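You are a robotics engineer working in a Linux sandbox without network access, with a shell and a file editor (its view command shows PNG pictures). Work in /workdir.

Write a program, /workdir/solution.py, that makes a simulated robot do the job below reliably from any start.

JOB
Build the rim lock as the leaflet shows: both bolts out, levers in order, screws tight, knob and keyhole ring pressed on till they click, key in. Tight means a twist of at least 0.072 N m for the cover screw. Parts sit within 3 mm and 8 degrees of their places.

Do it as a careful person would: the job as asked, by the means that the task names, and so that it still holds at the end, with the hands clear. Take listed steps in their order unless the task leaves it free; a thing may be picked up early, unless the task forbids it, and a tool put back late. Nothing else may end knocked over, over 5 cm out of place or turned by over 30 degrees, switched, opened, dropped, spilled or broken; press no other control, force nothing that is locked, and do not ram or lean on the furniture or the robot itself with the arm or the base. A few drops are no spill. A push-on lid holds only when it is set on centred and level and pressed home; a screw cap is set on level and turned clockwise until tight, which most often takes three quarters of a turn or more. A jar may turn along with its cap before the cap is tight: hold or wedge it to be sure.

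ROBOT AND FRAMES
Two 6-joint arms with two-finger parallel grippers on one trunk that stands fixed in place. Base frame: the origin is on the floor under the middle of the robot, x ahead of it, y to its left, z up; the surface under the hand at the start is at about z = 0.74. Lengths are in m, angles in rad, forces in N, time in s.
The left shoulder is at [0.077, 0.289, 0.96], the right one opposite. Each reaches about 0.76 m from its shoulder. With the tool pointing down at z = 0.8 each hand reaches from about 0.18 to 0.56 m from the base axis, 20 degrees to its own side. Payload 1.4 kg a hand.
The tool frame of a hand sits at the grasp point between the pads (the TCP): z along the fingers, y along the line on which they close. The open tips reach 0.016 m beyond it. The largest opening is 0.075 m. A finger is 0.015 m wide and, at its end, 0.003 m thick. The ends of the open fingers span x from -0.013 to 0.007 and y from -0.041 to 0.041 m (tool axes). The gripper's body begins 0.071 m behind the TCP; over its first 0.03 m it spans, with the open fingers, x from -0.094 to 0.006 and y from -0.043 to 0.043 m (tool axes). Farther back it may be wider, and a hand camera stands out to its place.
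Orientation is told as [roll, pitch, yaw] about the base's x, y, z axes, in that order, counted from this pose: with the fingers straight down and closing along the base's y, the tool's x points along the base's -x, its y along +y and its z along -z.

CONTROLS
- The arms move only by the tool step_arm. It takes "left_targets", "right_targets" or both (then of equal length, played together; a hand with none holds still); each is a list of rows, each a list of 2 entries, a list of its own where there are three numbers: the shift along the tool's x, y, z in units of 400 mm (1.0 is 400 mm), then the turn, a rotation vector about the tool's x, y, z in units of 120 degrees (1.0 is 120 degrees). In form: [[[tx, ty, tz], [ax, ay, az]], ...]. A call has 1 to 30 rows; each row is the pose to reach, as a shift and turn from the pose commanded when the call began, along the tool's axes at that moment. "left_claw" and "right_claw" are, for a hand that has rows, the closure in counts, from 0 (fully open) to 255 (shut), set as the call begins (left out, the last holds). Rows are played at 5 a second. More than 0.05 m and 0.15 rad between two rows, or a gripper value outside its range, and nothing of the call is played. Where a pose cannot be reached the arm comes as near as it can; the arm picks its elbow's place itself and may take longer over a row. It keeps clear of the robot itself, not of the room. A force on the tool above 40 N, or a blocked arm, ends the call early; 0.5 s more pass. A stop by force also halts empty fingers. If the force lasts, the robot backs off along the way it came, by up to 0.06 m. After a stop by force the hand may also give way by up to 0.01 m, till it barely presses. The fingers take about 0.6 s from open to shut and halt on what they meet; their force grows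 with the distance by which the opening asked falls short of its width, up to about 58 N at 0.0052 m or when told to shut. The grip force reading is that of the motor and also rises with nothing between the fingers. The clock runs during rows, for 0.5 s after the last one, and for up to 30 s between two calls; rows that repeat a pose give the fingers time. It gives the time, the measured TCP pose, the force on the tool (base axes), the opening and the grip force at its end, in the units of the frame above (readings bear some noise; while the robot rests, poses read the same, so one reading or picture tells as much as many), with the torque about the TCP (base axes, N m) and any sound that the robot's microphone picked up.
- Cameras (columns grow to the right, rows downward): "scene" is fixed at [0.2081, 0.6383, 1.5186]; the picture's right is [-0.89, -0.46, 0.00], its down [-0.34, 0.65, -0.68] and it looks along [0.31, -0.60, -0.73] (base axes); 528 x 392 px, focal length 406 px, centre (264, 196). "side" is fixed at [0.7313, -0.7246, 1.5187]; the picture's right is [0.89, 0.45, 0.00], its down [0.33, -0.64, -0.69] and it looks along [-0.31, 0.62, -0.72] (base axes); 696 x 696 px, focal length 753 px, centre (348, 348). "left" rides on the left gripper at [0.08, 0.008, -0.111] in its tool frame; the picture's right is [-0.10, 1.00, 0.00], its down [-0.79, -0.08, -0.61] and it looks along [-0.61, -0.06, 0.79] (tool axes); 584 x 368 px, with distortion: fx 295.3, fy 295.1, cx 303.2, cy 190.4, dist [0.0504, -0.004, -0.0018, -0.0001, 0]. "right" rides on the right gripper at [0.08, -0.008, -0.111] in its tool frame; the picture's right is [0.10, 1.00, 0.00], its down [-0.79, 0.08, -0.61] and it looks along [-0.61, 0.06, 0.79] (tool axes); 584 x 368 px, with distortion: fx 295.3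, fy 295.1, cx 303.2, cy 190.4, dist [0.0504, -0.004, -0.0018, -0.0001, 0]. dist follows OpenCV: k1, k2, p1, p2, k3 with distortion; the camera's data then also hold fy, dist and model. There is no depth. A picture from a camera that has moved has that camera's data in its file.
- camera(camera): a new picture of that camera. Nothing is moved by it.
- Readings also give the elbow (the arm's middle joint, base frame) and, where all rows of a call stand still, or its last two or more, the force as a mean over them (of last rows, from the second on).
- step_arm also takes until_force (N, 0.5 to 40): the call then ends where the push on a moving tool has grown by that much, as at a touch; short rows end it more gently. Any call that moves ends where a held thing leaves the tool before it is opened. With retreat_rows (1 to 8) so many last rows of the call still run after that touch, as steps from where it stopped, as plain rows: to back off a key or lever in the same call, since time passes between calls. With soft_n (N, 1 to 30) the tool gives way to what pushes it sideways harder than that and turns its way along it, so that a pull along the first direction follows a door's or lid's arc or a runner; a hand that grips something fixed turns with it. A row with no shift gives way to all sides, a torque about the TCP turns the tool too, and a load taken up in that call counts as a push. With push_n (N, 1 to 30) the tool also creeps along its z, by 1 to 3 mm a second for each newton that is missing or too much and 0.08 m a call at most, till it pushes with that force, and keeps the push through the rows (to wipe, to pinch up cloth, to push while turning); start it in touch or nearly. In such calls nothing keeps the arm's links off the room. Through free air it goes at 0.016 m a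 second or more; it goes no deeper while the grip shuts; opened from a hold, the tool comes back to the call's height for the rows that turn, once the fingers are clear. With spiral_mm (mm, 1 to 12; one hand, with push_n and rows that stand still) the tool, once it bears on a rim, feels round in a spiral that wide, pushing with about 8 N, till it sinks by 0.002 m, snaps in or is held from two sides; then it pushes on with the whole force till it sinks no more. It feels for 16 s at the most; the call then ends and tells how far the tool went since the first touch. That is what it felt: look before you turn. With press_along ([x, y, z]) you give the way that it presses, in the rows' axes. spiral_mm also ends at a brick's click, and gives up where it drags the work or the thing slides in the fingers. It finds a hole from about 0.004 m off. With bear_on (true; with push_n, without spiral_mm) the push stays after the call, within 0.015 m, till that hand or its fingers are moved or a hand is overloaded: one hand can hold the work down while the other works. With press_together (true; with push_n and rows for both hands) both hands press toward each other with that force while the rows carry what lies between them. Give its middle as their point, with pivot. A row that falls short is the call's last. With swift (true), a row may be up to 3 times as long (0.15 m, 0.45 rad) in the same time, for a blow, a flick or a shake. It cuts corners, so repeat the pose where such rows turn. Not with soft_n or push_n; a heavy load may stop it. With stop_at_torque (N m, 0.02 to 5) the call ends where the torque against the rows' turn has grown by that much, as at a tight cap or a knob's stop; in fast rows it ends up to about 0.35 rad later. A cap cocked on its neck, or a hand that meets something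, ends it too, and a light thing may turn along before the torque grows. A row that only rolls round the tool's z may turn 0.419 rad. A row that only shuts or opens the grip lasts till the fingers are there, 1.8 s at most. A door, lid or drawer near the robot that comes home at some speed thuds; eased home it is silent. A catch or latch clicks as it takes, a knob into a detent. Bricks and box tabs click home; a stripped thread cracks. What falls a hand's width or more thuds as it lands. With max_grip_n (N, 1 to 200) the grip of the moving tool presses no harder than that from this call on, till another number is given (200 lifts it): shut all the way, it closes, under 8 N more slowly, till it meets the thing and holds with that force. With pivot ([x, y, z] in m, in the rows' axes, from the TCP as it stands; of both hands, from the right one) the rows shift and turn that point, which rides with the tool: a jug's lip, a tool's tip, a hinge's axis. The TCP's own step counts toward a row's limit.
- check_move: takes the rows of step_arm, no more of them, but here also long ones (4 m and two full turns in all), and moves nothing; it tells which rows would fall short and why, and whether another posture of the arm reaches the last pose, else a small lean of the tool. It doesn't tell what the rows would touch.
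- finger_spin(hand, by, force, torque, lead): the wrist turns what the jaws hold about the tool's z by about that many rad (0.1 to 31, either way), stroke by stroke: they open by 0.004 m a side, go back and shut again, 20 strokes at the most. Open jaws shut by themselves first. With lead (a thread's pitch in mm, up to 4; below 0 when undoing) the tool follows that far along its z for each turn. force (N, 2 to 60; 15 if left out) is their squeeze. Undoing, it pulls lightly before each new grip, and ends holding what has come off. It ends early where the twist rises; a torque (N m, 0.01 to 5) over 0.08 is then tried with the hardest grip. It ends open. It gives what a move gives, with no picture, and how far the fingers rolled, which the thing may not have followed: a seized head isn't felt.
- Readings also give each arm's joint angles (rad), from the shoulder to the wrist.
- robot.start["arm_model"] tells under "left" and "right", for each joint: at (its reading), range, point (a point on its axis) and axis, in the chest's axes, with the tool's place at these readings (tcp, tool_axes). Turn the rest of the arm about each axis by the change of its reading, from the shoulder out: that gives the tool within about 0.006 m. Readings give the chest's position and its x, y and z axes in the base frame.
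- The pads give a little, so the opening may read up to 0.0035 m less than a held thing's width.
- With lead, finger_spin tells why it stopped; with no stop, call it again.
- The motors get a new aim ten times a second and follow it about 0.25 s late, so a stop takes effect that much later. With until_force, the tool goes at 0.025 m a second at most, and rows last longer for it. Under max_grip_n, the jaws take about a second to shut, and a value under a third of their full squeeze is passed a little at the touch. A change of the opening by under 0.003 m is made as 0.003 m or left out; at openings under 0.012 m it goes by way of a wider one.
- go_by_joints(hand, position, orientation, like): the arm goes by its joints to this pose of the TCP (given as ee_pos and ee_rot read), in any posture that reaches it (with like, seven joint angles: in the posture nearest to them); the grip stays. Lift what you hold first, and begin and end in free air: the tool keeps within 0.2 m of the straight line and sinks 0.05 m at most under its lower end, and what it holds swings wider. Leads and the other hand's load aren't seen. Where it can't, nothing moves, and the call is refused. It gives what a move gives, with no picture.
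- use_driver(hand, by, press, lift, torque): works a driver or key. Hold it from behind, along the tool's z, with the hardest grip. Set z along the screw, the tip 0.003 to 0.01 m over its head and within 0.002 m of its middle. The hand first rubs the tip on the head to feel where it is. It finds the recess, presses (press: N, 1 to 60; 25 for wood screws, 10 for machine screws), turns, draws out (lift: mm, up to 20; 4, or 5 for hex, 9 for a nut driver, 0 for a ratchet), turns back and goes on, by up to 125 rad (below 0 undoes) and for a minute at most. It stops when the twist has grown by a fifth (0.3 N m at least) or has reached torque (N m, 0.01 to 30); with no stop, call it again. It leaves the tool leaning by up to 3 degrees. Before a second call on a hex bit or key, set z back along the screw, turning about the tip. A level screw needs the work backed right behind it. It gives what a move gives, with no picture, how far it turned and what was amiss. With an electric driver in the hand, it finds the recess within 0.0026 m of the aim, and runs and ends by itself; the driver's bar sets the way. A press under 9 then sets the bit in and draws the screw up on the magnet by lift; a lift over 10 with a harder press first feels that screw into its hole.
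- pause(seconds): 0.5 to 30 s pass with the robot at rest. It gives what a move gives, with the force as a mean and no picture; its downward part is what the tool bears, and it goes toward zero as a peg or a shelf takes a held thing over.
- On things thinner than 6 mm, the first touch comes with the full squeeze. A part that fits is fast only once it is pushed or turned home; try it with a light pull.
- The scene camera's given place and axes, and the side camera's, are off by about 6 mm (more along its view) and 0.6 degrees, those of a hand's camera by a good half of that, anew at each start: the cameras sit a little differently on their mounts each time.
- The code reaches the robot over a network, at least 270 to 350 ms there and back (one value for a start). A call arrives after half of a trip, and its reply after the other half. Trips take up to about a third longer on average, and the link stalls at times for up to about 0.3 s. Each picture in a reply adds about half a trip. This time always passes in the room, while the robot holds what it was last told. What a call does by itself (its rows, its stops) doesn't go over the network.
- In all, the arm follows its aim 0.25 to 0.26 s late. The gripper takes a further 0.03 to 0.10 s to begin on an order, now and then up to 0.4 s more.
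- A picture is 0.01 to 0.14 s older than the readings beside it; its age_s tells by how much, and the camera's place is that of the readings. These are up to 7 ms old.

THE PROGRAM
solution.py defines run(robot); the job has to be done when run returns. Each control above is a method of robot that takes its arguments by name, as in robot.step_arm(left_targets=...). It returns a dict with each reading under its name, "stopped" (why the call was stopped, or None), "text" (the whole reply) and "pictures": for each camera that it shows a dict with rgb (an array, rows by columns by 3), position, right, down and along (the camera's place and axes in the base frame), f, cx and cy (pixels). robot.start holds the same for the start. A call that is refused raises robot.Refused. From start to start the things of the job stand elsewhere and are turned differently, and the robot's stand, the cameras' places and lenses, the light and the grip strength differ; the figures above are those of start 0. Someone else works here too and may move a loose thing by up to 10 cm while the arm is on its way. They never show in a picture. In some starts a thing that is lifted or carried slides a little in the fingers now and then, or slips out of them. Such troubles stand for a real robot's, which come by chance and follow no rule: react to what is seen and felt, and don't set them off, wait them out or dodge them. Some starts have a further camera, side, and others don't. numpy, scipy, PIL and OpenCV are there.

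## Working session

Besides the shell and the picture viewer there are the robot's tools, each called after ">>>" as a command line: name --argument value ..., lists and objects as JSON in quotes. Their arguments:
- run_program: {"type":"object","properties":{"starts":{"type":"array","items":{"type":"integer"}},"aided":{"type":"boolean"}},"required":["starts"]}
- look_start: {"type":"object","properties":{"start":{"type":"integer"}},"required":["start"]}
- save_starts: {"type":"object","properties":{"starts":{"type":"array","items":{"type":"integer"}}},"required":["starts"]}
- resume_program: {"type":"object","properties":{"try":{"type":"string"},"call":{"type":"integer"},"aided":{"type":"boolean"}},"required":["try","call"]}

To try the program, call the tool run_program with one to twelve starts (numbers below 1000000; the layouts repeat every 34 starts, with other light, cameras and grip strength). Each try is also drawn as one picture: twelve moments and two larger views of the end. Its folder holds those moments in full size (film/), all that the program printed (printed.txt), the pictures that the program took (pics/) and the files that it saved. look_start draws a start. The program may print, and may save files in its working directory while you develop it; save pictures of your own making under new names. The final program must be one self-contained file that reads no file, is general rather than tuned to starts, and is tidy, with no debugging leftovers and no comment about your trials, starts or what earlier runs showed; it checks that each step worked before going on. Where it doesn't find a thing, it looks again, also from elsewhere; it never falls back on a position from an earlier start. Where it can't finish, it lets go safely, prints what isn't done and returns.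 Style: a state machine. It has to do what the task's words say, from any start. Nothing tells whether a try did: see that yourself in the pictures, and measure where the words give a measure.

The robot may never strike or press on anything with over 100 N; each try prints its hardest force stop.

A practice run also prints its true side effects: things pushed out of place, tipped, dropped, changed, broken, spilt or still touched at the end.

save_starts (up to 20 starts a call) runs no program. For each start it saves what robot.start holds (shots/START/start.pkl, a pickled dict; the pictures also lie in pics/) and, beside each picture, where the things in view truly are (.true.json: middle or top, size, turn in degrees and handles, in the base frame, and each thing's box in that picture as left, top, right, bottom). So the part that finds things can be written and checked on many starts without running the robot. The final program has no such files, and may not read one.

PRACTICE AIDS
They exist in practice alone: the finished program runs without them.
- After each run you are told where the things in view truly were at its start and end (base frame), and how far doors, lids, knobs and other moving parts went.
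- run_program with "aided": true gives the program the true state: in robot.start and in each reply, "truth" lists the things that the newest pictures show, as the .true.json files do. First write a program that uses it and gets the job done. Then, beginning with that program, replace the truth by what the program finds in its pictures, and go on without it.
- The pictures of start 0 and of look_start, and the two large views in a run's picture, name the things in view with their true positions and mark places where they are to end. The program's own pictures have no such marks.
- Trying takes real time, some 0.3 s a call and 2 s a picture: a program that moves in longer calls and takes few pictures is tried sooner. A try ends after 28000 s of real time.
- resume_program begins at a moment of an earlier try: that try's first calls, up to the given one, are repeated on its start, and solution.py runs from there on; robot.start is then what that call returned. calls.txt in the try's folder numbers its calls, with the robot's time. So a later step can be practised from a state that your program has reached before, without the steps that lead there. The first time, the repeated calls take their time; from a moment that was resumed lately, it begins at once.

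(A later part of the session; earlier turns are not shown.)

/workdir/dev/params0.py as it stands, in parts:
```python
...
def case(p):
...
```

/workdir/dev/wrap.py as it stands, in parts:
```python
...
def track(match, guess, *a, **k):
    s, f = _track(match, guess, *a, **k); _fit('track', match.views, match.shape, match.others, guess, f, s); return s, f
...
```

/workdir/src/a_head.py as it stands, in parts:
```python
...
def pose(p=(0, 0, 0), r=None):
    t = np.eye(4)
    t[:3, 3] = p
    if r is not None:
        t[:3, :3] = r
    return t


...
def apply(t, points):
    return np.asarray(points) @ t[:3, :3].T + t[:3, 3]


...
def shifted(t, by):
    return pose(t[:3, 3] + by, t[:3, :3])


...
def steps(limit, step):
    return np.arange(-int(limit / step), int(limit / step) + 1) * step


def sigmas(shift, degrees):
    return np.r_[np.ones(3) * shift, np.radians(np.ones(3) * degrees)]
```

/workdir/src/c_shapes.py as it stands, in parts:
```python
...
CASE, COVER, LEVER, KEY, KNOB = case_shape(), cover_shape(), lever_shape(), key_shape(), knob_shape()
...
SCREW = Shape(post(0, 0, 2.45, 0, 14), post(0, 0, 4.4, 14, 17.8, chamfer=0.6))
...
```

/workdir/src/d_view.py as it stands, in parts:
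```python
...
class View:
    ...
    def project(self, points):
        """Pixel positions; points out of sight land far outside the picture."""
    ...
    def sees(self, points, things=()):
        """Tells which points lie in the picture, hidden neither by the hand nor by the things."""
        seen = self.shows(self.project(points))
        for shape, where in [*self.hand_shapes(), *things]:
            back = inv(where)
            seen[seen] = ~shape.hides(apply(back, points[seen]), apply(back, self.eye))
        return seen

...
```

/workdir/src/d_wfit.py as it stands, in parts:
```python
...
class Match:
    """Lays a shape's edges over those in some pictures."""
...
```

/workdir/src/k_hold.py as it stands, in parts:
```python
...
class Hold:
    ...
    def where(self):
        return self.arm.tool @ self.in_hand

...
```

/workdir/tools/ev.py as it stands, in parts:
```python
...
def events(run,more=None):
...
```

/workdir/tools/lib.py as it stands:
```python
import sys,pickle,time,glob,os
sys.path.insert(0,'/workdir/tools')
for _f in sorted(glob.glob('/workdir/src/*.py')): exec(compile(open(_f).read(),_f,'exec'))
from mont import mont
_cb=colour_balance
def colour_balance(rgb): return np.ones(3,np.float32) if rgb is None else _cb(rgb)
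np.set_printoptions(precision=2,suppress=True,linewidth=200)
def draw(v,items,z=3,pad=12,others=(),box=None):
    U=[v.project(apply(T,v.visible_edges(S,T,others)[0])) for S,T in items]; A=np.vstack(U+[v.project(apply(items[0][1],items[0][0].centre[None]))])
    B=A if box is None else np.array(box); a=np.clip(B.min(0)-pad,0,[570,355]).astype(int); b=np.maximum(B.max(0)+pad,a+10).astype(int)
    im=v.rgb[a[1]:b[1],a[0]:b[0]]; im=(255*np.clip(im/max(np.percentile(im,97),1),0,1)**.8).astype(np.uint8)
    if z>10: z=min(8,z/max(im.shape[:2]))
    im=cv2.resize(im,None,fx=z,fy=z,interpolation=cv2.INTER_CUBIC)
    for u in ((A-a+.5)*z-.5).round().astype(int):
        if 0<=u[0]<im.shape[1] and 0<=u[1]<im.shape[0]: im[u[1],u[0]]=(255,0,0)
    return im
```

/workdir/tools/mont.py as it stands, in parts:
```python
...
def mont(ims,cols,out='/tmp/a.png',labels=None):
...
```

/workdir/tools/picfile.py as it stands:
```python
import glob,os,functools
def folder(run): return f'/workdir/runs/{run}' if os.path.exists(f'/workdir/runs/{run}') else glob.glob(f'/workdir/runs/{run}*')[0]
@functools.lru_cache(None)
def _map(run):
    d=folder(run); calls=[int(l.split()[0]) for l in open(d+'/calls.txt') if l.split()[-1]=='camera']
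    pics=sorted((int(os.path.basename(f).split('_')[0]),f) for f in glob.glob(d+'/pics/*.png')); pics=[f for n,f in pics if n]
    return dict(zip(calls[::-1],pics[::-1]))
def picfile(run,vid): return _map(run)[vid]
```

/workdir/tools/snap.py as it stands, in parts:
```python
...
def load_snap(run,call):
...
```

View /tmp/a.png

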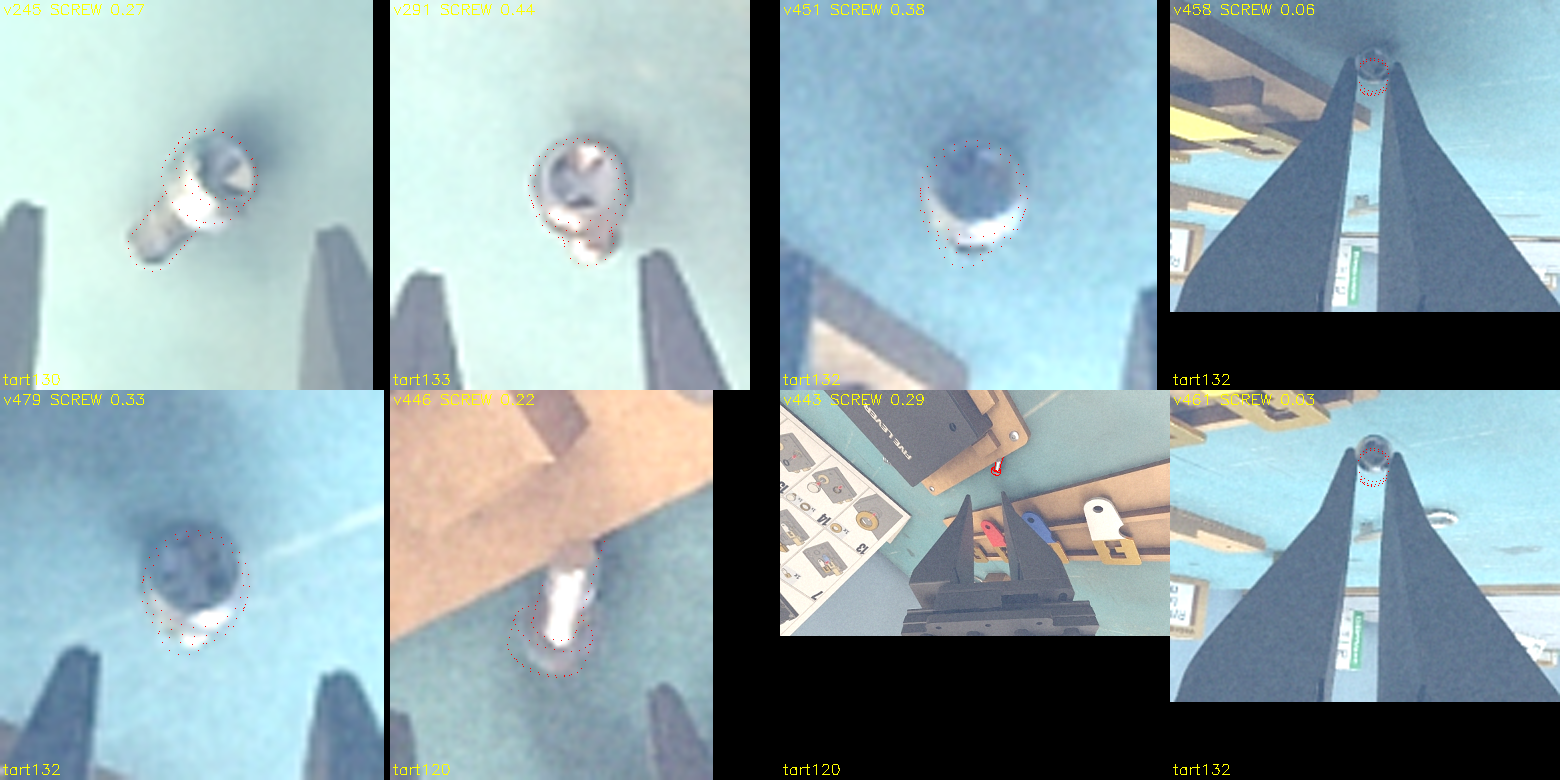

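```bash
cd /workdir && awk '$1>=373 && $1<=402' runs/046_start130/log.txt | cut -c1-150 | grep -v "travel\|CASE\|COVER\|fits\|suspects\|   ease  "; export OMP_NUM_THREADS=1; python3 - <<'EOF'
import sys; sys.path.insert(0,'/workdir/tools'); sys.path.insert(0,'/workdir')
from ev import *
from snap import load_snap
run='046_start130'; V,F=events(run); job=load_snap(run,402); B=job.bench; p=B.named['second screw']; H=B.case.where@p.home
ims=[];labels=[]
for vid,v in V.items():
    if vid>=399 and abs(v.opening-75)<2 and v.sees(apply(H,[(0,0,18)]))[0] and np.linalg.norm(v.eye-H[:3,3])<330:
        u=v.project(apply(H,(0,0,18))); ims.append(draw(v,[(SCREW,shifted(H,4*Z))],190,0,[],[u-22,u+22])); labels.append(str(vid))
mont(ims[:24],8,labels=labels[:24])
EOF
```

```text
 373  969.6       ease onward [0.9 1.7 2.1][0.4 -0.1 0.0]
 373  969.6     landed in 3 [0.4 0.2 0.6][0.4 -0.1 0.0] ()
 374  973.0     opening right 0.0 -> 8.6 tool went [0.5 0.7 0.1]
 375  974.7     opening right 0.0 -> 7.7 tool went [0.1 -0.0 -0.0]
 377  976.2    track v[377] SCREW score 0.26 moved [-0.0 -0.1 -0.3][-0.3 0.1 0.0]
 380  980.2    track v[380] SCREW score 0.33 moved [-0.3 -0.1 -0.4][-0.1 0.3 -0.1]
 380  980.2 == fit second screw (real 1261 s, cpu 146 s, 401 MB)
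 384  991.1    track v[384] SCREW score 0.57 moved [0.9 -0.9 -0.0][-0.4 -0.3 0.0]
 387  995.7    track v[387] SCREW score 0.58 moved [0.9 -0.9 -0.1][0.0 0.0 0.1]
 388 1002.8      tap [0.0 0.0] rim 14.0 swing 2.0 -> [-0.3 0.8 10.5]
 389 1005.7      push -> [1.2 1.8 10.5]
 390 1012.2      tap [0.0 0.0] rim 10.5 swing 3.5 -> [-0.6 -0.8 7.7]
 391 1015.0      push -> [0.7 -0.3 8.0]
 391 1015.0     FEEL second screw True calls 4 [0.7 -0.3 8.0][0.0 -0.2 0.1]
 393 1018.0     opening right 16.8 -> 16.7 tool went [0.6 0.8 1.1]
 394 1019.9 == fasten second screw (real 1350 s, cpu 147 s, 401 MB)
 394 1019.9 == screw_down second screw (real 1350 s, cpu 147 s, 401 MB)
 394 1019.9 == check second screw (real 1350 s, cpu 147 s, 401 MB)
 395 1021.9     opening right 75.0 -> 75.0 tool went [0.3 0.5 1.5]
 402 1042.2    track v[399, 402] SCREW score 0.28 moved [0.4 -0.6 0.1][0.0 -0.1 -0.0]
 402 1042.2    CONVINCING second screw score 0.28 agreement 0.12
 402 1042.2 == next_part second screw (real 1370 s, cpu 148 s, 401 MB)
 402 1042.2 == choose spindle (real 1370 s, cpu 148 s, 401 MB)
 402 1042.2    plan left cost 3.1 width 7.7 at [556.1 206.5 770.9] tilt 45° direct
 402 1042.2 == pick spindle (real 1370 s, cpu 148 s, 401 MB)
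```

View /tmp/a.png

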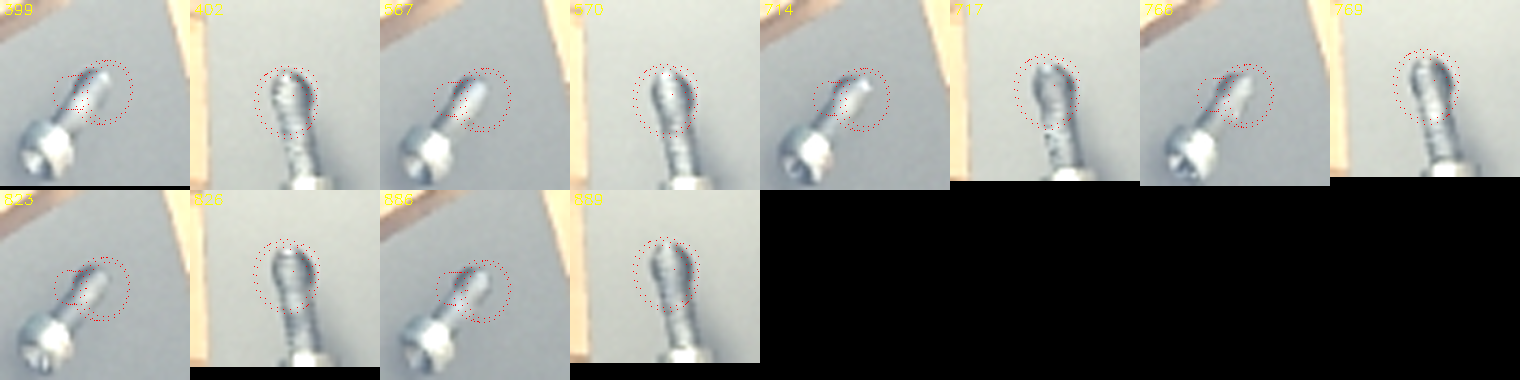

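```bash
cd /workdir && grep -h "CONVINCING .* screw" runs/04[456]_start*/log.txt | awk '{print $7,$9}' | sort | tr '\n' ';' | cut -c1-900; echo; grep -A400 "== screw_down" runs/045_start131/log.txt | grep "SCREW\|finger_spin" | cut -c1-250 | head; export OMP_NUM_THREADS=1; cat > /tmp/t.py <<'EOF'
import sys; sys.path.insert(0,'/workdir/tools'); sys.path.insert(0,'/workdir')
from ev import *
from snap import load_snap
for r in sorted(glob.glob('/workdir/runs/046_start*')):
    run=os.path.basename(r); V,F=events(run); C=[f for f in F if len(f.views)==2 and f.name in('COVER','SCREW','SPINDLE')]
    job=load_snap(run,max(c for c in [int(os.path.basename(f)[:-4]) for f in glob.glob(r+'/snap/*.pkl')] if c<=C[-1].call)); B=job.bench; out=[]
    for f in C:
        s=[]
        for n in('first screw','second screw'):
            p=B.named[n]; home=B.case.where@p.home
            sc,w=track(Match(f.views,SCREW,[(CASE,B.case.where),(COVER,B.case.where@B.named['cover'].home)]),home,pose(apply(home,p.shape.centre)),sigmas((1,1,1),(1.5,1.5,2)),(steps(6,1),steps(6,1),steps(3,3),[0],[0],steps(9,3)))
            s.append('%.2f/%.1f'%(sc,(w-home)[2,3]))
        out.append(f.name[:3]+' '+' '.join(s))
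    print(run[-3:],' | '.join(out))
EOF
python3 /tmp/t.py
```

```text
0.01 0.02;0.01 0.06;0.01 0.09;0.01 0.16;0.02 0.01;0.02 0.12;0.03 -0.09;0.03 0.13;0.05 0.00;0.05 0.01;0.05 0.05;0.05 0.07;0.06 -0.03;0.06 0.00;0.06 0.02;0.06 0.04;0.06 0.09;0.07 0.04;0.07 0.04;0.08 -0.05;0.08 0.00;0.09 0.60;0.10 -0.15;0.10 0.00;0.11 0.95;0.12 0.07;0.13 0.62;0.14 0.08;0.15 -0.10;0.15 0.35;0.15 0.68;0.15 0.68;0.15 0.73;0.15 0.81;0.16 -0.11;0.16 0.59;0.16 0.69;0.24 0.17;0.26 0.34;0.26 0.47;0.26 0.56;0.27 0.35;0.27 0.39;0.27 0.44;0.27 0.69;0.28 0.12;0.28 0.32;0.28 0.32;0.28 0.34;0.28 0.37;0.28 0.49;0.29 0.30;0.29 0.39;0.30 0.30;0.30 0.35;0.30 0.64;0.31 0.18;0.33 0.69;0.34 0.65;0.37 0.66;0.38 0.01;0.41 0.38;0.42 0.07;0.42 0.38;0.53 0.52;0.54 0.52;0.54 0.67;0.56 0.58;0.56 0.58;0.56 0.83;0.57 0.51;0.57 0.80;0.58 0.63;0.58 0.76;0.58 0.77;0.59 0.61;0.59 0.67;0.60 0.43;0.60 0.76;0.61 0.32;0.61 0.70;0.61 0.90;0.62 0.66;0.63 0.67;0.64 0.49;0.64 0.64;0.65 0.51;0.65 0.72;0.66 0.81;

 716 1844.3    track v[716] SCREW score 0.56 moved [0.2 0.4 -0.4][-1.4 0.7 -0.0]
 782 2020.7    track v[782] SCREW score 0.62 moved [0.7 -0.3 -2.5][1.0 2.4 -0.0]
 818 2124.1    track v[818] SCREW score 0.64 moved [0.7 -0.1 -0.3][0.5 3.0 -0.0]
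 820 2140.9    <finger_spin {'hand': 'left', 'by': 2.0, 'force': 20, 'torque': 0.1, 'lead': 0.7}> fingers rolled: 0.471 | strokes: 2 | stopped: the twist at the wrist rose to the torque asked for {}
 830 2157.3    track v[827, 830] SCREW score 0.64 moved [0.3 1.0 -0.4][-0.3 0.2 0.0]
119 COV 0.27/-0.2 0.32/-4.0 | SCR 0.61/5.4 0.40/-3.8 | SCR 0.61/5.6 0.53/6.2 | SPI 0.60/5.5 0.50/6.0
120 COV 0.26/-4.3 0.34/-4.3 | SCR 0.61/5.8 0.30/-3.8
123 COV 0.25/-0.1 0.27/-1.1 | SCR 0.62/4.8 0.41/-4.3 | SCR 0.63/5.0 0.65/5.5 | SPI 0.57/3.0 0.51/2.5
125 COV 0.23/0.9 0.32/-0.4 | SCR 0.58/4.2 0.42/-4.3 | SCR 0.58/4.1 0.59/5.8 | SPI 0.54/4.0 0.58/6.3
126 COV 0.27/-0.5 0.26/-0.5 | SCR 0.58/3.5 0.28/-0.6 | SCR 0.62/5.5 0.56/5.7 | SPI 0.59/4.0 0.59/6.1
130 COV 0.27/-0.9 0.41/-4.2 | SCR 0.66/5.3 0.48/-4.7 | SCR 0.57/2.5 0.28/0.1 | SPI 0.60/2.8 0.24/0.5
132 COV 0.22/0.5 0.43/-4.4 | SCR 0.59/3.7 0.42/-4.3 | SCR 0.61/4.0 0.60/5.7 | SPI 0.60/4.1 0.59/6.0
133 COV 0.27/-1.1 0.26/0.3 | SCR 0.60/4.9 0.36/-3.9 | SCR 0.58/4.9 0.56/3.1 | SPI 0.59/4.7 0.61/4.1
```

```bash
cd /workdir && for p in latch spring deadbolt cover; do echo "#### $p"; python3 tools/partlog.py "$p" runs/04[4]*_start* | cut -c1-200 | paste -s | sed 's/\t0/\n0/g; s/\t  */ | /g; s/_start//; s/w8.8 //g' | cut -c1-300; done; awk '$1>=505 && $1<=549' runs/044_start132/log.txt | cut -c1-130 | grep -v "travel\|CASE\|   ease  " | head -40
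```

```text
#### latch
044119  | 452 r w34 8° direct .66(2,0°) .60 .59 .56 .54 .55 T4 z-0.1
044_start120  | 479 r w10 8° direct .76(2,0°) .76 .78 .76 .74 .74 T3 z-0.5
044_start125  | 569 r w34 30° direct .70(2,1°) .69 .68 .63 .69 .66 T4 z-0.6 !tch is not seen in its place  | 631 l w34 24° direct .63(2,1°) .62 .58 .61 .63 .64 T3 z0.1
044_start126  | 406 r w34 7° direct .64(3,0°) .58 .56 .62 .51 .53 T3 z-1.3
044_start127  | 423 l w10 23° direct .72 .73(2,0°) .73 .72 .72 .73 T4 z-1.2
044_start130  | 860 r w10 7° direct .78 .77 .76 .79 .76 .76 T3 z-1.1
044_start131  | 439 l w34 15° direct .74(2,0°) .76 .75 .74 .72 .67 T3 z-0.2
044_start132  | 489 r w10 37° direct .70 .67 .55 .51 .51 .55 F6 z4.6 .53 F6 z5.6 .55(1,3°) F6 z4.1 .57(0,3°) F8 z3.4 !k('the latch would not go in  | 559 r w34 22° direct .72 .72 .70 .67 .66 .67 T3 z0.4
#### spring
044119  | 527 r w12 0° direct .63 .86 .58 .69 .52 .53 T3 z3.2 !ing is not seen in its place
044_start120  | 559 r w12 30° direct .44(2,0°) .50 .21 .31(2,1°) .54 .28 T2 z2.5 !ing is not seen in its place
044_start125  | 704 r w12 15° direct .24(2,7°) .26 .22 .17 .49 .68 T2 z1.7
044_start126  | 480 r w12 15° direct .18 .16 .10 .06 ! the fingers as it should be  | 508 r w12 16° direct .49(5,7°) .45(1,4°) .32 .29 .51 .25 T2 z1.7
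044_start127  | 505 r w12 30° direct .00 !e spring is not where it was !ht hand fell short of a pose  | 541 r w12 37° direct .21(8,18°) .22(5,13°) !he fingers missed the spring !ft hand fell short of a pose
044_start130  | 937 r w12 31° direct .59(4,2°) .74 .37 .30 .64 .79 T6 z1.3 !ing is not seen in its place  | 999 r w12 9° direct .80(2,2°) .85(1,3°) .25 .61 .75 .73 F5 z5.9 .89 F6 z5.6 .94 F6 z5.4 .98 F6 z5.8 !('the spring would not go in  | 1069 r w12 15° direct .55 .61 .46 .36 .64 .73 T3 z2.9
044_start131  | 515 l w12 8° direct .37(2,4°) .36 .46 .51 .57 .69 T3 z2.3
044_start132  | 634 r w12 31° direct .48 .71 .60 .52 .90 .03 T2 z-0.4
#### deadbolt
044119  | 163 l w36.1 23° relay .76 .72 .77 .78  | 188 r w24 15° direct .69 .66 .68(3,1°) .64 .65 .60 T3 z-0.9
044_start120  | 188 r w36.1 0° direct .65 .57 .57 .56 .53 .53 T3 z-0.3
044_start125  | 180 r w36.1 22° direct .57 .61 .61 .67 .53 .53 T3 z0.2
044_start126  | 184 r w24 22° direct .73(3,0°) .68 .66 .66 .58(2,1°) .59 T3 z0.1
044_start127  | 184 l w24 0° direct .73 .72 .69 .70 .69 .67 T4 z-0.5
044_start128  | 180 r w36.1 30° relay .01 !deadbolt is not where it was  | 202 r w36.1 23° relay .60 .61
044_start130  | 166 l w36.1 22° direct .10(6,10°) !deadbolt is not where it was  | 189 l w36.1 23° direct .55 .53 .52 .53 .51 .50 T2 z0.1
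044_start131  | 169 l w36.1 0° direct .70 .62 .63 .67 .59 .60 T3 z-0.1
044_start132  | 201 r w24 15° direct .76 .69 .63 .65 .59 .59 T3 z-1.7
#### cover
044119  | 584 r w23.8 16° direct T1 z-0.2
044_start120  | 617 r w23.8 17° direct T1 z-0.8
044_start125  | 741 r w23.8 9° direct T1 z-0.1
044_start126  | 548 r w23.8 9° direct T2 z1.0
044_start130  | 1107 r w23.8 16° direct T2 z0.4
044_start131  | 552 r w23.8 15° relay  | 578 l w23.8 8° direct T2 z0.4
044_start132  | 673 r w23.8 15° direct T1 z0.1
 505 1406.5    track v[505] LATCH score 0.55 moved [-0.6 0.2 -1.2][-0.2 0.8 -0.2]
 508 1411.2    track v[508] LATCH score 0.51 moved [-0.6 0.1 -1.1][1.0 0.7 0.1]
 508 1411.2 == fit latch (real 3211 s, cpu 312 s)
 511 1420.4    track v[511] LATCH score 0.51 moved [-0.5 -0.4 -1.2][-0.8 1.1 0.5]
 514 1425.5    track v[514] LATCH score 0.55 moved [-0.3 -0.3 -1.2][-0.8 -0.2 0.1]
 515 1433.1      tap [0.0 0.0] rim 19.0 swing 2.0 -> [-0.9 -3.9 11.6]
 516 1436.1      push -> [-0.9 -3.8 6.7]
 517 1439.0      push -> [-0.3 -2.9 6.2]
 518 1445.6      tap [-1.0 -4.0] rim 6.2 swing 3.5 -> [0.0 -4.1 5.9]
 519 1452.3      tap [-0.8 -4.0] rim 5.9 swing 5.0 -> [-0.2 -4.6 5.5]
 520 1458.9      tap [-1.0 -3.0] rim 5.5 swing 5.0 -> [-0.9 -4.7 4.6]
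 520 1458.9     FEEL latch False calls 6 [-0.9 -4.7 4.6][0.0 0.1 -0.3]
 523 1463.3    track v[523] LATCH score 0.53 moved [-0.2 0.2 -0.4][1.9 0.8 0.5]
 524 1470.7      tap [0.8 -4.0] rim 19.0 swing 2.0 -> [0.3 -8.2 11.9]
 525 1473.6      push -> [0.4 -8.5 7.2]
 526 1476.6      push -> [-0.1 -7.4 6.1]
 527 1483.3      tap [0.2 -4.0] rim 6.1 swing 3.5 -> [0.3 -5.2 6.2]
 528 1489.9      tap [2.2 -4.0] rim 6.2 swing 5.0 -> [-0.2 -5.2 5.8]
 529 1496.5      tap [-1.8 -4.0] rim 5.8 swing 5.0 -> [-0.7 -5.0 5.6]
 529 1496.5     FEEL latch False calls 6 [-0.7 -5.0 5.6][0.3 -0.2 -0.1]
 532 1500.9    track v[532] LATCH score 0.55 moved [-0.3 0.2 -0.4][3.2 0.7 0.5]
 533 1508.5      tap [4.0 -4.0] rim 19.0 swing 2.0 -> [0.2 -7.4 9.8]
 534 1511.4      push -> [-0.1 -7.0 5.8]
 535 1514.4      push -> [-0.2 -6.7 5.7]
 536 1521.2      tap [0.2 -4.0] rim 5.7 swing 3.5 -> [-0.4 -4.4 5.3]
 537 1527.7      tap [-1.5 -4.0] rim 5.3 swing 5.0 -> [-1.5 -4.6 5.0]
 538 1534.3      tap [2.0 -4.0] rim 5.0 swing 5.0 -> [-0.1 -5.1 4.1]
 538 1534.3     FEEL latch False calls 6 [-0.1 -5.1 4.1][0.1 0.5 -0.2]
 541 1539.0    track v[541] LATCH score 0.57 moved [0.1 0.4 -0.1][3.0 0.4 -0.1]
 542 1546.4      tap [-2.8 -4.0] rim 19.0 swing 2.0 -> [-1.8 -7.1 14.9]
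 543 1549.4      push -> [-1.1 -4.9 12.2]
 544 1552.4      push -> [-0.5 -6.9 5.4]
 545 1555.4      push -> [0.1 -6.7 3.3]
 546 1558.3      push -> [0.5 -6.5 3.4]
 547 1565.0      tap [-1.8 -4.0] rim 3.4 swing 3.5 -> [-0.2 -4.7 3.1]
 548 1571.6      tap [-3.5 -4.0] rim 3.1 swing 5.0 -> [-0.8 -4.7 3.2]
 549 1578.2      tap [0.0 -4.0] rim 3.2 swing 5.0 -> [0.2 -4.1 3.4]
 549 1578.2     FEEL latch False calls 8 [0.2 -4.1 3.4][0.2 0.1 -0.1]
 549 1578.2 SETBACK fit latch Setback('the latch would not go in')
 549 1578.2 == recover latch (real 3599 s, cpu 314 s)
```

```bash
cd /workdir && wc -l src/*.py && cat src/g_parts.py
```

```text
    97 src/a_head.py
   288 src/b_shape.py
    87 src/c_shapes.py
   134 src/d_view.py
    80 src/d_wfit.py
   167 src/e_find.py
    65 src/e_kin.py
   360 src/f_arm.py
   219 src/g_parts.py
    84 src/h_calib.py
   212 src/i_bench.py
   256 src/j_plan.py
   148 src/k_hold.py
   194 src/k_hunt.py
    69 src/k_screw.py
   261 src/l_job.py
  2721 total


# ---------------------------------------------------------------- the parts and how to hold them

PAD = np.array([(x, 0, z) for z in np.arange(16, -12, -0.25) for x in np.arange(-27, 5.6, 0.25)
                if x >= -5.2 - (16 - z) * 0.8])
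TILTS = steps(60, 7.5)
SPINS = [flat(0, 0, 0, yaw) for yaw in range(0, 360, 15)]


@dataclass
class Grip:
    tool: np.ndarray    # the tool's pose in the part's frame
    width: float
    slack: float        # how much wider than that the fingers come to it
    cost: float
    final: bool         # the part can be put home in this grip


def pinches(point, across, width, beyond, cost=0.0, final=True, down=-Z, tilts=TILTS, leans=(0,), slack=8.0):
    """Grips that close along `across` on a point, with the fingertips that far beyond it."""
    grips = []
    for tilt in tilts:
        r = turn(Y, tilt)
        depths = PAD @ r[2]
        spot = PAD[np.abs(depths - depths.max() + beyond) < 0.2].mean(0)
        for y, lean in itertools.product((across, -across), leans):
            axes = np.c_[np.cross(y, down), y, down] @ turn(X, lean)
            grips.append(Grip(pose(point - axes @ r @ spot, axes @ r), width, slack,
                              cost + (lean / 12) ** 2, final and not lean))
    return grips


def round_about(point, width, beyond, yaws, cost=0.0):
    return [grip for yaw in yaws for grip in pinches(point, turn(Z, yaw) @ X, width, beyond, cost)]


def any_way(point, across, width, beyond, cost=1.0, down=-Z):
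    """Grips from all sides on a line through a part. They only serve to carry it."""
    return [grip for quarter in range(4) for grip in pinches(point, across, width, beyond, cost, False,
                                                             turn(across, 90 * quarter) @ down, steps(45, 15), (-15, 0, 15))]


def askew(point, width, beyond, down):
    """Grips on a lying rod that bring it round as the fingers close."""
    return [grip for skew in (-40, -20, 20, 40)
            for grip in pinches(point, turn(down, skew) @ X, width, beyond, 1.5 + (skew / 25) ** 2, False, down,
                                steps(45, 15), (-15, 0, 15), 10 + abs(skew) / 4)]


def lying(shape, rotation=np.eye(3), height=0.0):
    """The pose in which a shape, so turned, rests with its middle over the origin."""
    corners = np.vstack(shape.corners) @ rotation.T
    low, high = corners.min(0), corners.max(0)
    return pose((*-(low + high)[:2] / 2, height - low[2]), rotation)


@dataclass(eq=False)
class Thing:
    """Something on the bench, and how to know it in a picture."""
    name: str
    shape: Shape
    colour: str
    rests: list = None          # poses in which it may lie, the likeliest first
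    mark: Shape = None          # the piece of it that has the colour, if not all
    ground: str = "table"       # what is seen round that piece; None for anything else
    cue: str = "shade"          # what shows its edges best against the table
    rock: float = 0.0           # mm and degrees by which it may lie off its resting pose
    twins: list = None          # turns that leave it as it was
    where: np.ndarray = None
    tumbled: bool = False       # it lies in none of its resting poses

    def __post_init__(self):
        self.rests = self.rests or [lying(self.shape)]
        self.twins = np.array(self.twins or [pose()])

    @property
    def middle(self):
        return apply(self.where, self.shape.centre)

    @property
    def looseness(self):
        """The spread of its pose, in base axes, about a fair guess of where it lies."""
        return sigmas((5, 5, self.rock or 0.3), (self.rock or 0.2, self.rock or 0.2, 8))

    @property
    def least_score(self):
        """The share of its edges that has to show for it to count as seen."""
        return {"steel": 0.15, "brass": 0.35, "any": 0.45}.get(self.colour, 0.28)

    def nearest_rest(self, where):
        """The resting pose that is nearest to a fitted one."""
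        rest, twin = min(itertools.product(self.rests, self.twins), key=lambda pair: np.linalg.norm(
            (pair[0][2] - (where @ pair[1])[2] + (0, 0, 0, TABLE)) * (50, 50, 50, 1)))
        turned = (where @ twin)[:3, :3] @ rest[:3, :3].T
        place = flat(0, 0, TABLE, heading(turned[:2, 0] + turned[1::-1, 1] * (1, -1))) @ rest @ inv(twin)
        return shifted(place, (apply(where, self.shape.centre) - apply(place, self.shape.centre)) * (1, 1, 0))

    def rests_at(self, where, within):
        """Tells whether a pose is within about so many mm of a resting one."""
        shift, angle = self.apart(where, self.nearest_rest(where))
        return shift < within + self.rock and angle < within * (2 + 40 / self.shape.radius) + self.rock

    def at_rest(self, where):
        return where if self.rock or self.tumbled else self.nearest_rest(where)

    def lay(self, where, within):
        """Takes it to lie at a pose, or in the nearest resting pose if that is within so many mm."""
        self.tumbled = not self.rests_at(where, within)
        self.where = self.at_rest(where)

    def is_round(self, where):
        return len(self.twins) >= len(SPINS) and abs(where[2, 2]) > 0.9

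    def apart(self, a, b):
        """By how many mm and degrees two poses of it differ."""
        shift = np.linalg.norm(twist_between(a, b, self.shape.centre)[:3])
        if len(self.twins) >= len(SPINS):
            cosine = a[:3, 2] @ b[:3, 2]
            return shift, np.degrees(np.arccos(min(1.0, abs(cosine) if self.shape in (SPRING, RING) else cosine)))
        return shift, min(angle_between(a @ twin, b) for twin in self.twins)


@dataclass(eq=False)
class Part(Thing):
    """A piece of the lock, and how it goes in."""
    home: np.ndarray = None     # its pose in the case's frame
    entry: float = 0.0          # how far above its home it begins to be guided
    drop: float = 0.0           # how far above its home the fingers may stop
    enough: float = 2.5         # up to this far above its home it may be let go
    proud: float = 2.2          # up to this far above its home it counts as being in, if not yet fast
    weight: float = 0.2
    slides: bool = False        # nothing holds it in its place along its x
    tip: tuple = (0, 0, 0)      # the point of it that has the least room going in
    grips: list = None
    finish: str = None          # "screw" or "press", if it has to be made fast
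    failed_grips: list = field(default_factory=list)
    fast: bool = False
    fitted: bool = False

    def is_in(self, home):
        """Tells whether it has gone into its place, whether or not it has been made fast."""
        shift = twist_between(home, self.where, self.shape.centre)
        return np.hypot(*shift[:2]) < 2.4 and -2.5 < shift[2] < self.proud and self.apart(home, self.where)[1] < 6.5

    def shunned(self, tools):
        """An extra cost on the grips that are like one that has failed."""
        return sum(1.5 * np.exp(((tools[:, :3, :3] * t[:3, :3]).sum((1, 2)) - 3) * 4) for t in self.failed_grips)


def fixtures():
    return (Thing("case", CASE, "dark", [pose()], mark=Shape(box(-75, 75, -56, 56, 8, RIM)), ground="warm"),
            Thing("lever rack", RACK, "warm"), Thing("spindle stand", STAND, "warm"),
            Thing("screwdriver", DRIVER, "any", [lying(DRIVER, turn(Y, 92))], ground=None, twins=SPINS))


def works():
    """The parts that go into the case, in the leaflet's order."""
    yield Part("deadbolt", DEADBOLT, "brass", home=pose((*PIVOT, FLOOR)), entry=19, weight=1.45, slides=True, tip=(30, 0, 0),
               grips=pinches((78, 0, 9), Y, 24, 3) + pinches((101, 0, 10), Y, 24, 2, 1)
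               + pinches((88.5, 0, 10), X, 36.1, 4, 0.3) + any_way((80, 0, 8), Y, 24, 3)
               + any_way((80, 0, 8), Z, 16, 3, down=Y) + any_way((35, 0, 1.5), Y, 20, 2, 2))
    tail = Shape(Prism(arc(0, 0, 9.5, 98, 262) + [(31, -13.8), (31, 10), (20.3, 12.3)], 0, 3))
    flat_grips = (pinches((42, 0, 1.5), Y, 28, 2.0) + pinches((42, 0, 1.5), Y, 28, 1.3, 0.5)
                  + pinches((12.4, 0, 1.5), X, 43.8, 1.3, 6, False, slack=4.5)
                  + pinches((60, 0, 1.5), X, 8, 1.3, 3.5, False, slack=4.5)
                  + any_way((42, 0, 1.5), Y, 28, 2.5, 2) + any_way((55, 0, 1.5), Y, 28, 1.5, 2)
                  + any_way((0, 0, 1.5), Y, 19.2, 1.5, 2) + any_way((20, 0, 1.5), Z, 3, 0.5, 2, Y))
    for k, colour in enumerate(("red", "yellow", "green", "blue", "white")):
        yield Part(f"{colour} lever", LEVER, colour, [lying(LEVER, height=14), lying(LEVER)], tail, None,
                   home=pose((*PIVOT, 15 + 3 * k)), entry=16 - 3 * k, drop=0.3, enough=min(4, 14.4 - 3 * k), weight=0.4,
                   grips=flat_grips)
    yield Part("latch", LATCH, "brass", home=pose((-55.5, LATCH_LINE, FLOOR)), entry=19, weight=0.85, slides=True, tip=(85, 0, 0),
               grips=pinches((66, 0, 1.8), Y, 10, 1.8, 0.5) + pinches((127.5, 7, 11), X, 34, 2.5, 0.5)
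               + any_way((119, 0, 8), Y, 20, 3, 0.5) + any_way((119, 0, 8), Z, 16, 3, down=Y)
               + any_way((85, 0, 1.8), Y, 10, 1.8))
    yield Part("follower", FOLLOWER, "brass", home=flat(*HUB, FLOOR, -90), entry=9, enough=3,
               grips=round_about((0, 0, 15.3), 17.8, 2.7, range(0, 180, 15), 0.4)
               + round_about((0, 0, 13), 17.8, 4, range(60, 121, 15)) + any_way((0, 0, 9), Y, 17.8, 3)
               + any_way((0, 0, 9), Z, 18, 3, down=Y) + any_way((23, 0, 9.5), Y, 7, 2.5, 2))
    yield Part("spring", SPRING, "steel", [lying(SPRING, turn(Y, 90), 0.4)], cue="tint",
               twins=[spin @ pose(r=turn(X, flip)) for spin in SPINS[::2] for flip in (0, 180)],
               home=pose((40.5, LATCH_LINE, 21.5), turn(Y, 90)), entry=12.5, drop=2, enough=4.5, proud=5.7,
               grips=pinches((0, 0, 0), Y, 12, 2.5, down=X) + pinches((0, 0, 0), Y, 12, 2.5, 0.7, down=X, slack=4.5)
               + any_way((0, 0, 8), Y, 12, 3) + pinches((0, 0, 0), Z, 27, 3.5, 2, False, down=X))


def trim():
    """The cover and what goes onto it, in the leaflet's order."""
    yield Part("cover", COVER, "dark", [lying(COVER, height=8)], rock=12, home=pose((0, 0, RIM)), entry=4.3,
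               enough=2, weight=2.9, tip=(-46, 0, 0),
               grips=[grip for off in steps(75, 15) for grip in round_about((*HUB, 9), 23.8, 5, [22 + off], (off / 35) ** 2)])
    level = turn(X, 79.5) @ -Z
    by_head = (pinches((0, 0, 15.9), X, 8.8, 3.5, tilts=[0]) + pinches((0, 0, 15.9), X, 8.8, 4, 1, down=level)
               + pinches((0, 0, 15.9), X, 8.8, 3.2, 1.2, False, level, leans=steps(20, 10))
               + askew((0, 0, 15.9), 8.8, 3.2, level)
               + pinches((0, 0, 8.9), np.cross(level, X), 17.8, 2.4, 3, False, level, steps(45, 15), (-15, 0, 15)))
    for name, hole in zip(("first", "second"), SCREW_HOLES):
        yield Part(f"{name} screw", SCREW, "steel", [lying(SCREW, turn(X, -79.5))], cue="tint", twins=SPINS,
                   home=pose((*hole, LID - 14)), entry=14, drop=6, enough=8.5, proud=9.5, grips=by_head, finish="screw")
    yield Part("spindle", SPINDLE, "steel", twins=SPINS[::6], home=flat(*HUB, FLOOR), entry=33.5, enough=6,
               grips=round_about((0, 0, 47), 7.7, 7, range(0, 90, 15)) + pinches((0, 0, 49), X, 7.7, 3.5, 1, down=Y)
               + any_way((0, 0, 20), X, 8, 3.5))
    yield Part("rose", ROSE, "brass", twins=SPINS, home=pose((*HUB, LID)), entry=11.5, enough=4, weight=0.45,
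               grips=pinches((0, 0, 1.2), X, 46, 1.2) + pinches((0, 0, 1.2), X, 46, 3, 1, False, Z)
               + pinches((0, 0, 1.2), X, 46, 3, 2, False, Y))
    yield Part("keyhole ring", RING, "brass", twins=[spin @ flip for spin in SPINS for flip in (pose(), pose(9 * Z, turn(X, 180)))],
               home=pose((*RING_SEAT, LID)), entry=4.2, proud=3.5, finish="press",
               grips=pinches((0, 0, 6.3), X, 32, 3.2) + pinches((0, 0, 4.5), X, 32, 3, 1, False, Y))
    yield Part("knob", KNOB, "white", twins=SPINS, home=pose((*HUB, 45.5)), entry=20.5, enough=15, proud=16, weight=1.4,
               finish="press", grips=pinches((0, 0, 32.3), X, 48.8, 10) + any_way((0, 0, 32.3), X, 48.8, 8)
               + any_way((0, 0, 8), X, 22.4, 4) + [grip for slope, width in ((30, 45.2), (45, 41.3), (60, 36.9)) for grip in pinches(
                   (0, 0, 32.3), turn(Y, slope) @ X, width, 8, slope / 12, False, turn(Y, slope) @ -Z, steps(75, 7.5))])
    level, aside = turn(X, 97) @ -Z, np.arange(-45, 1, 7.5)    # at these tilts the camera sees the shank from the side
    yield Part("key", KEY, "steel", [lying(KEY, turn(X, -97))], cue="tint", home=pose((*KEYHOLE, FLOOR)), entry=26, enough=3,
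               grips=pinches((0, 0, 76), Y, 3.6, 13, tilts=aside) + pinches((0, 0, 73.5), X, 32, 7, 0.5, tilts=aside)
               + pinches((0, 0, 76), Y, 3.6, 13, 5) + pinches((0, 0, 73.5), X, 32, 7, 5)
               + [grip for z in (38, 26) for grip in pinches((0, 0, z), X, 6, 4, (38 - z) / 12, False, level, leans=steps(30, 10))]
               + askew((0, 0, 38), 6, 4, level) + any_way((0, 0, 38), X, 6, 3, 1.5) + any_way((0, 0, 38), Y, 6, 3, 1.5))
```

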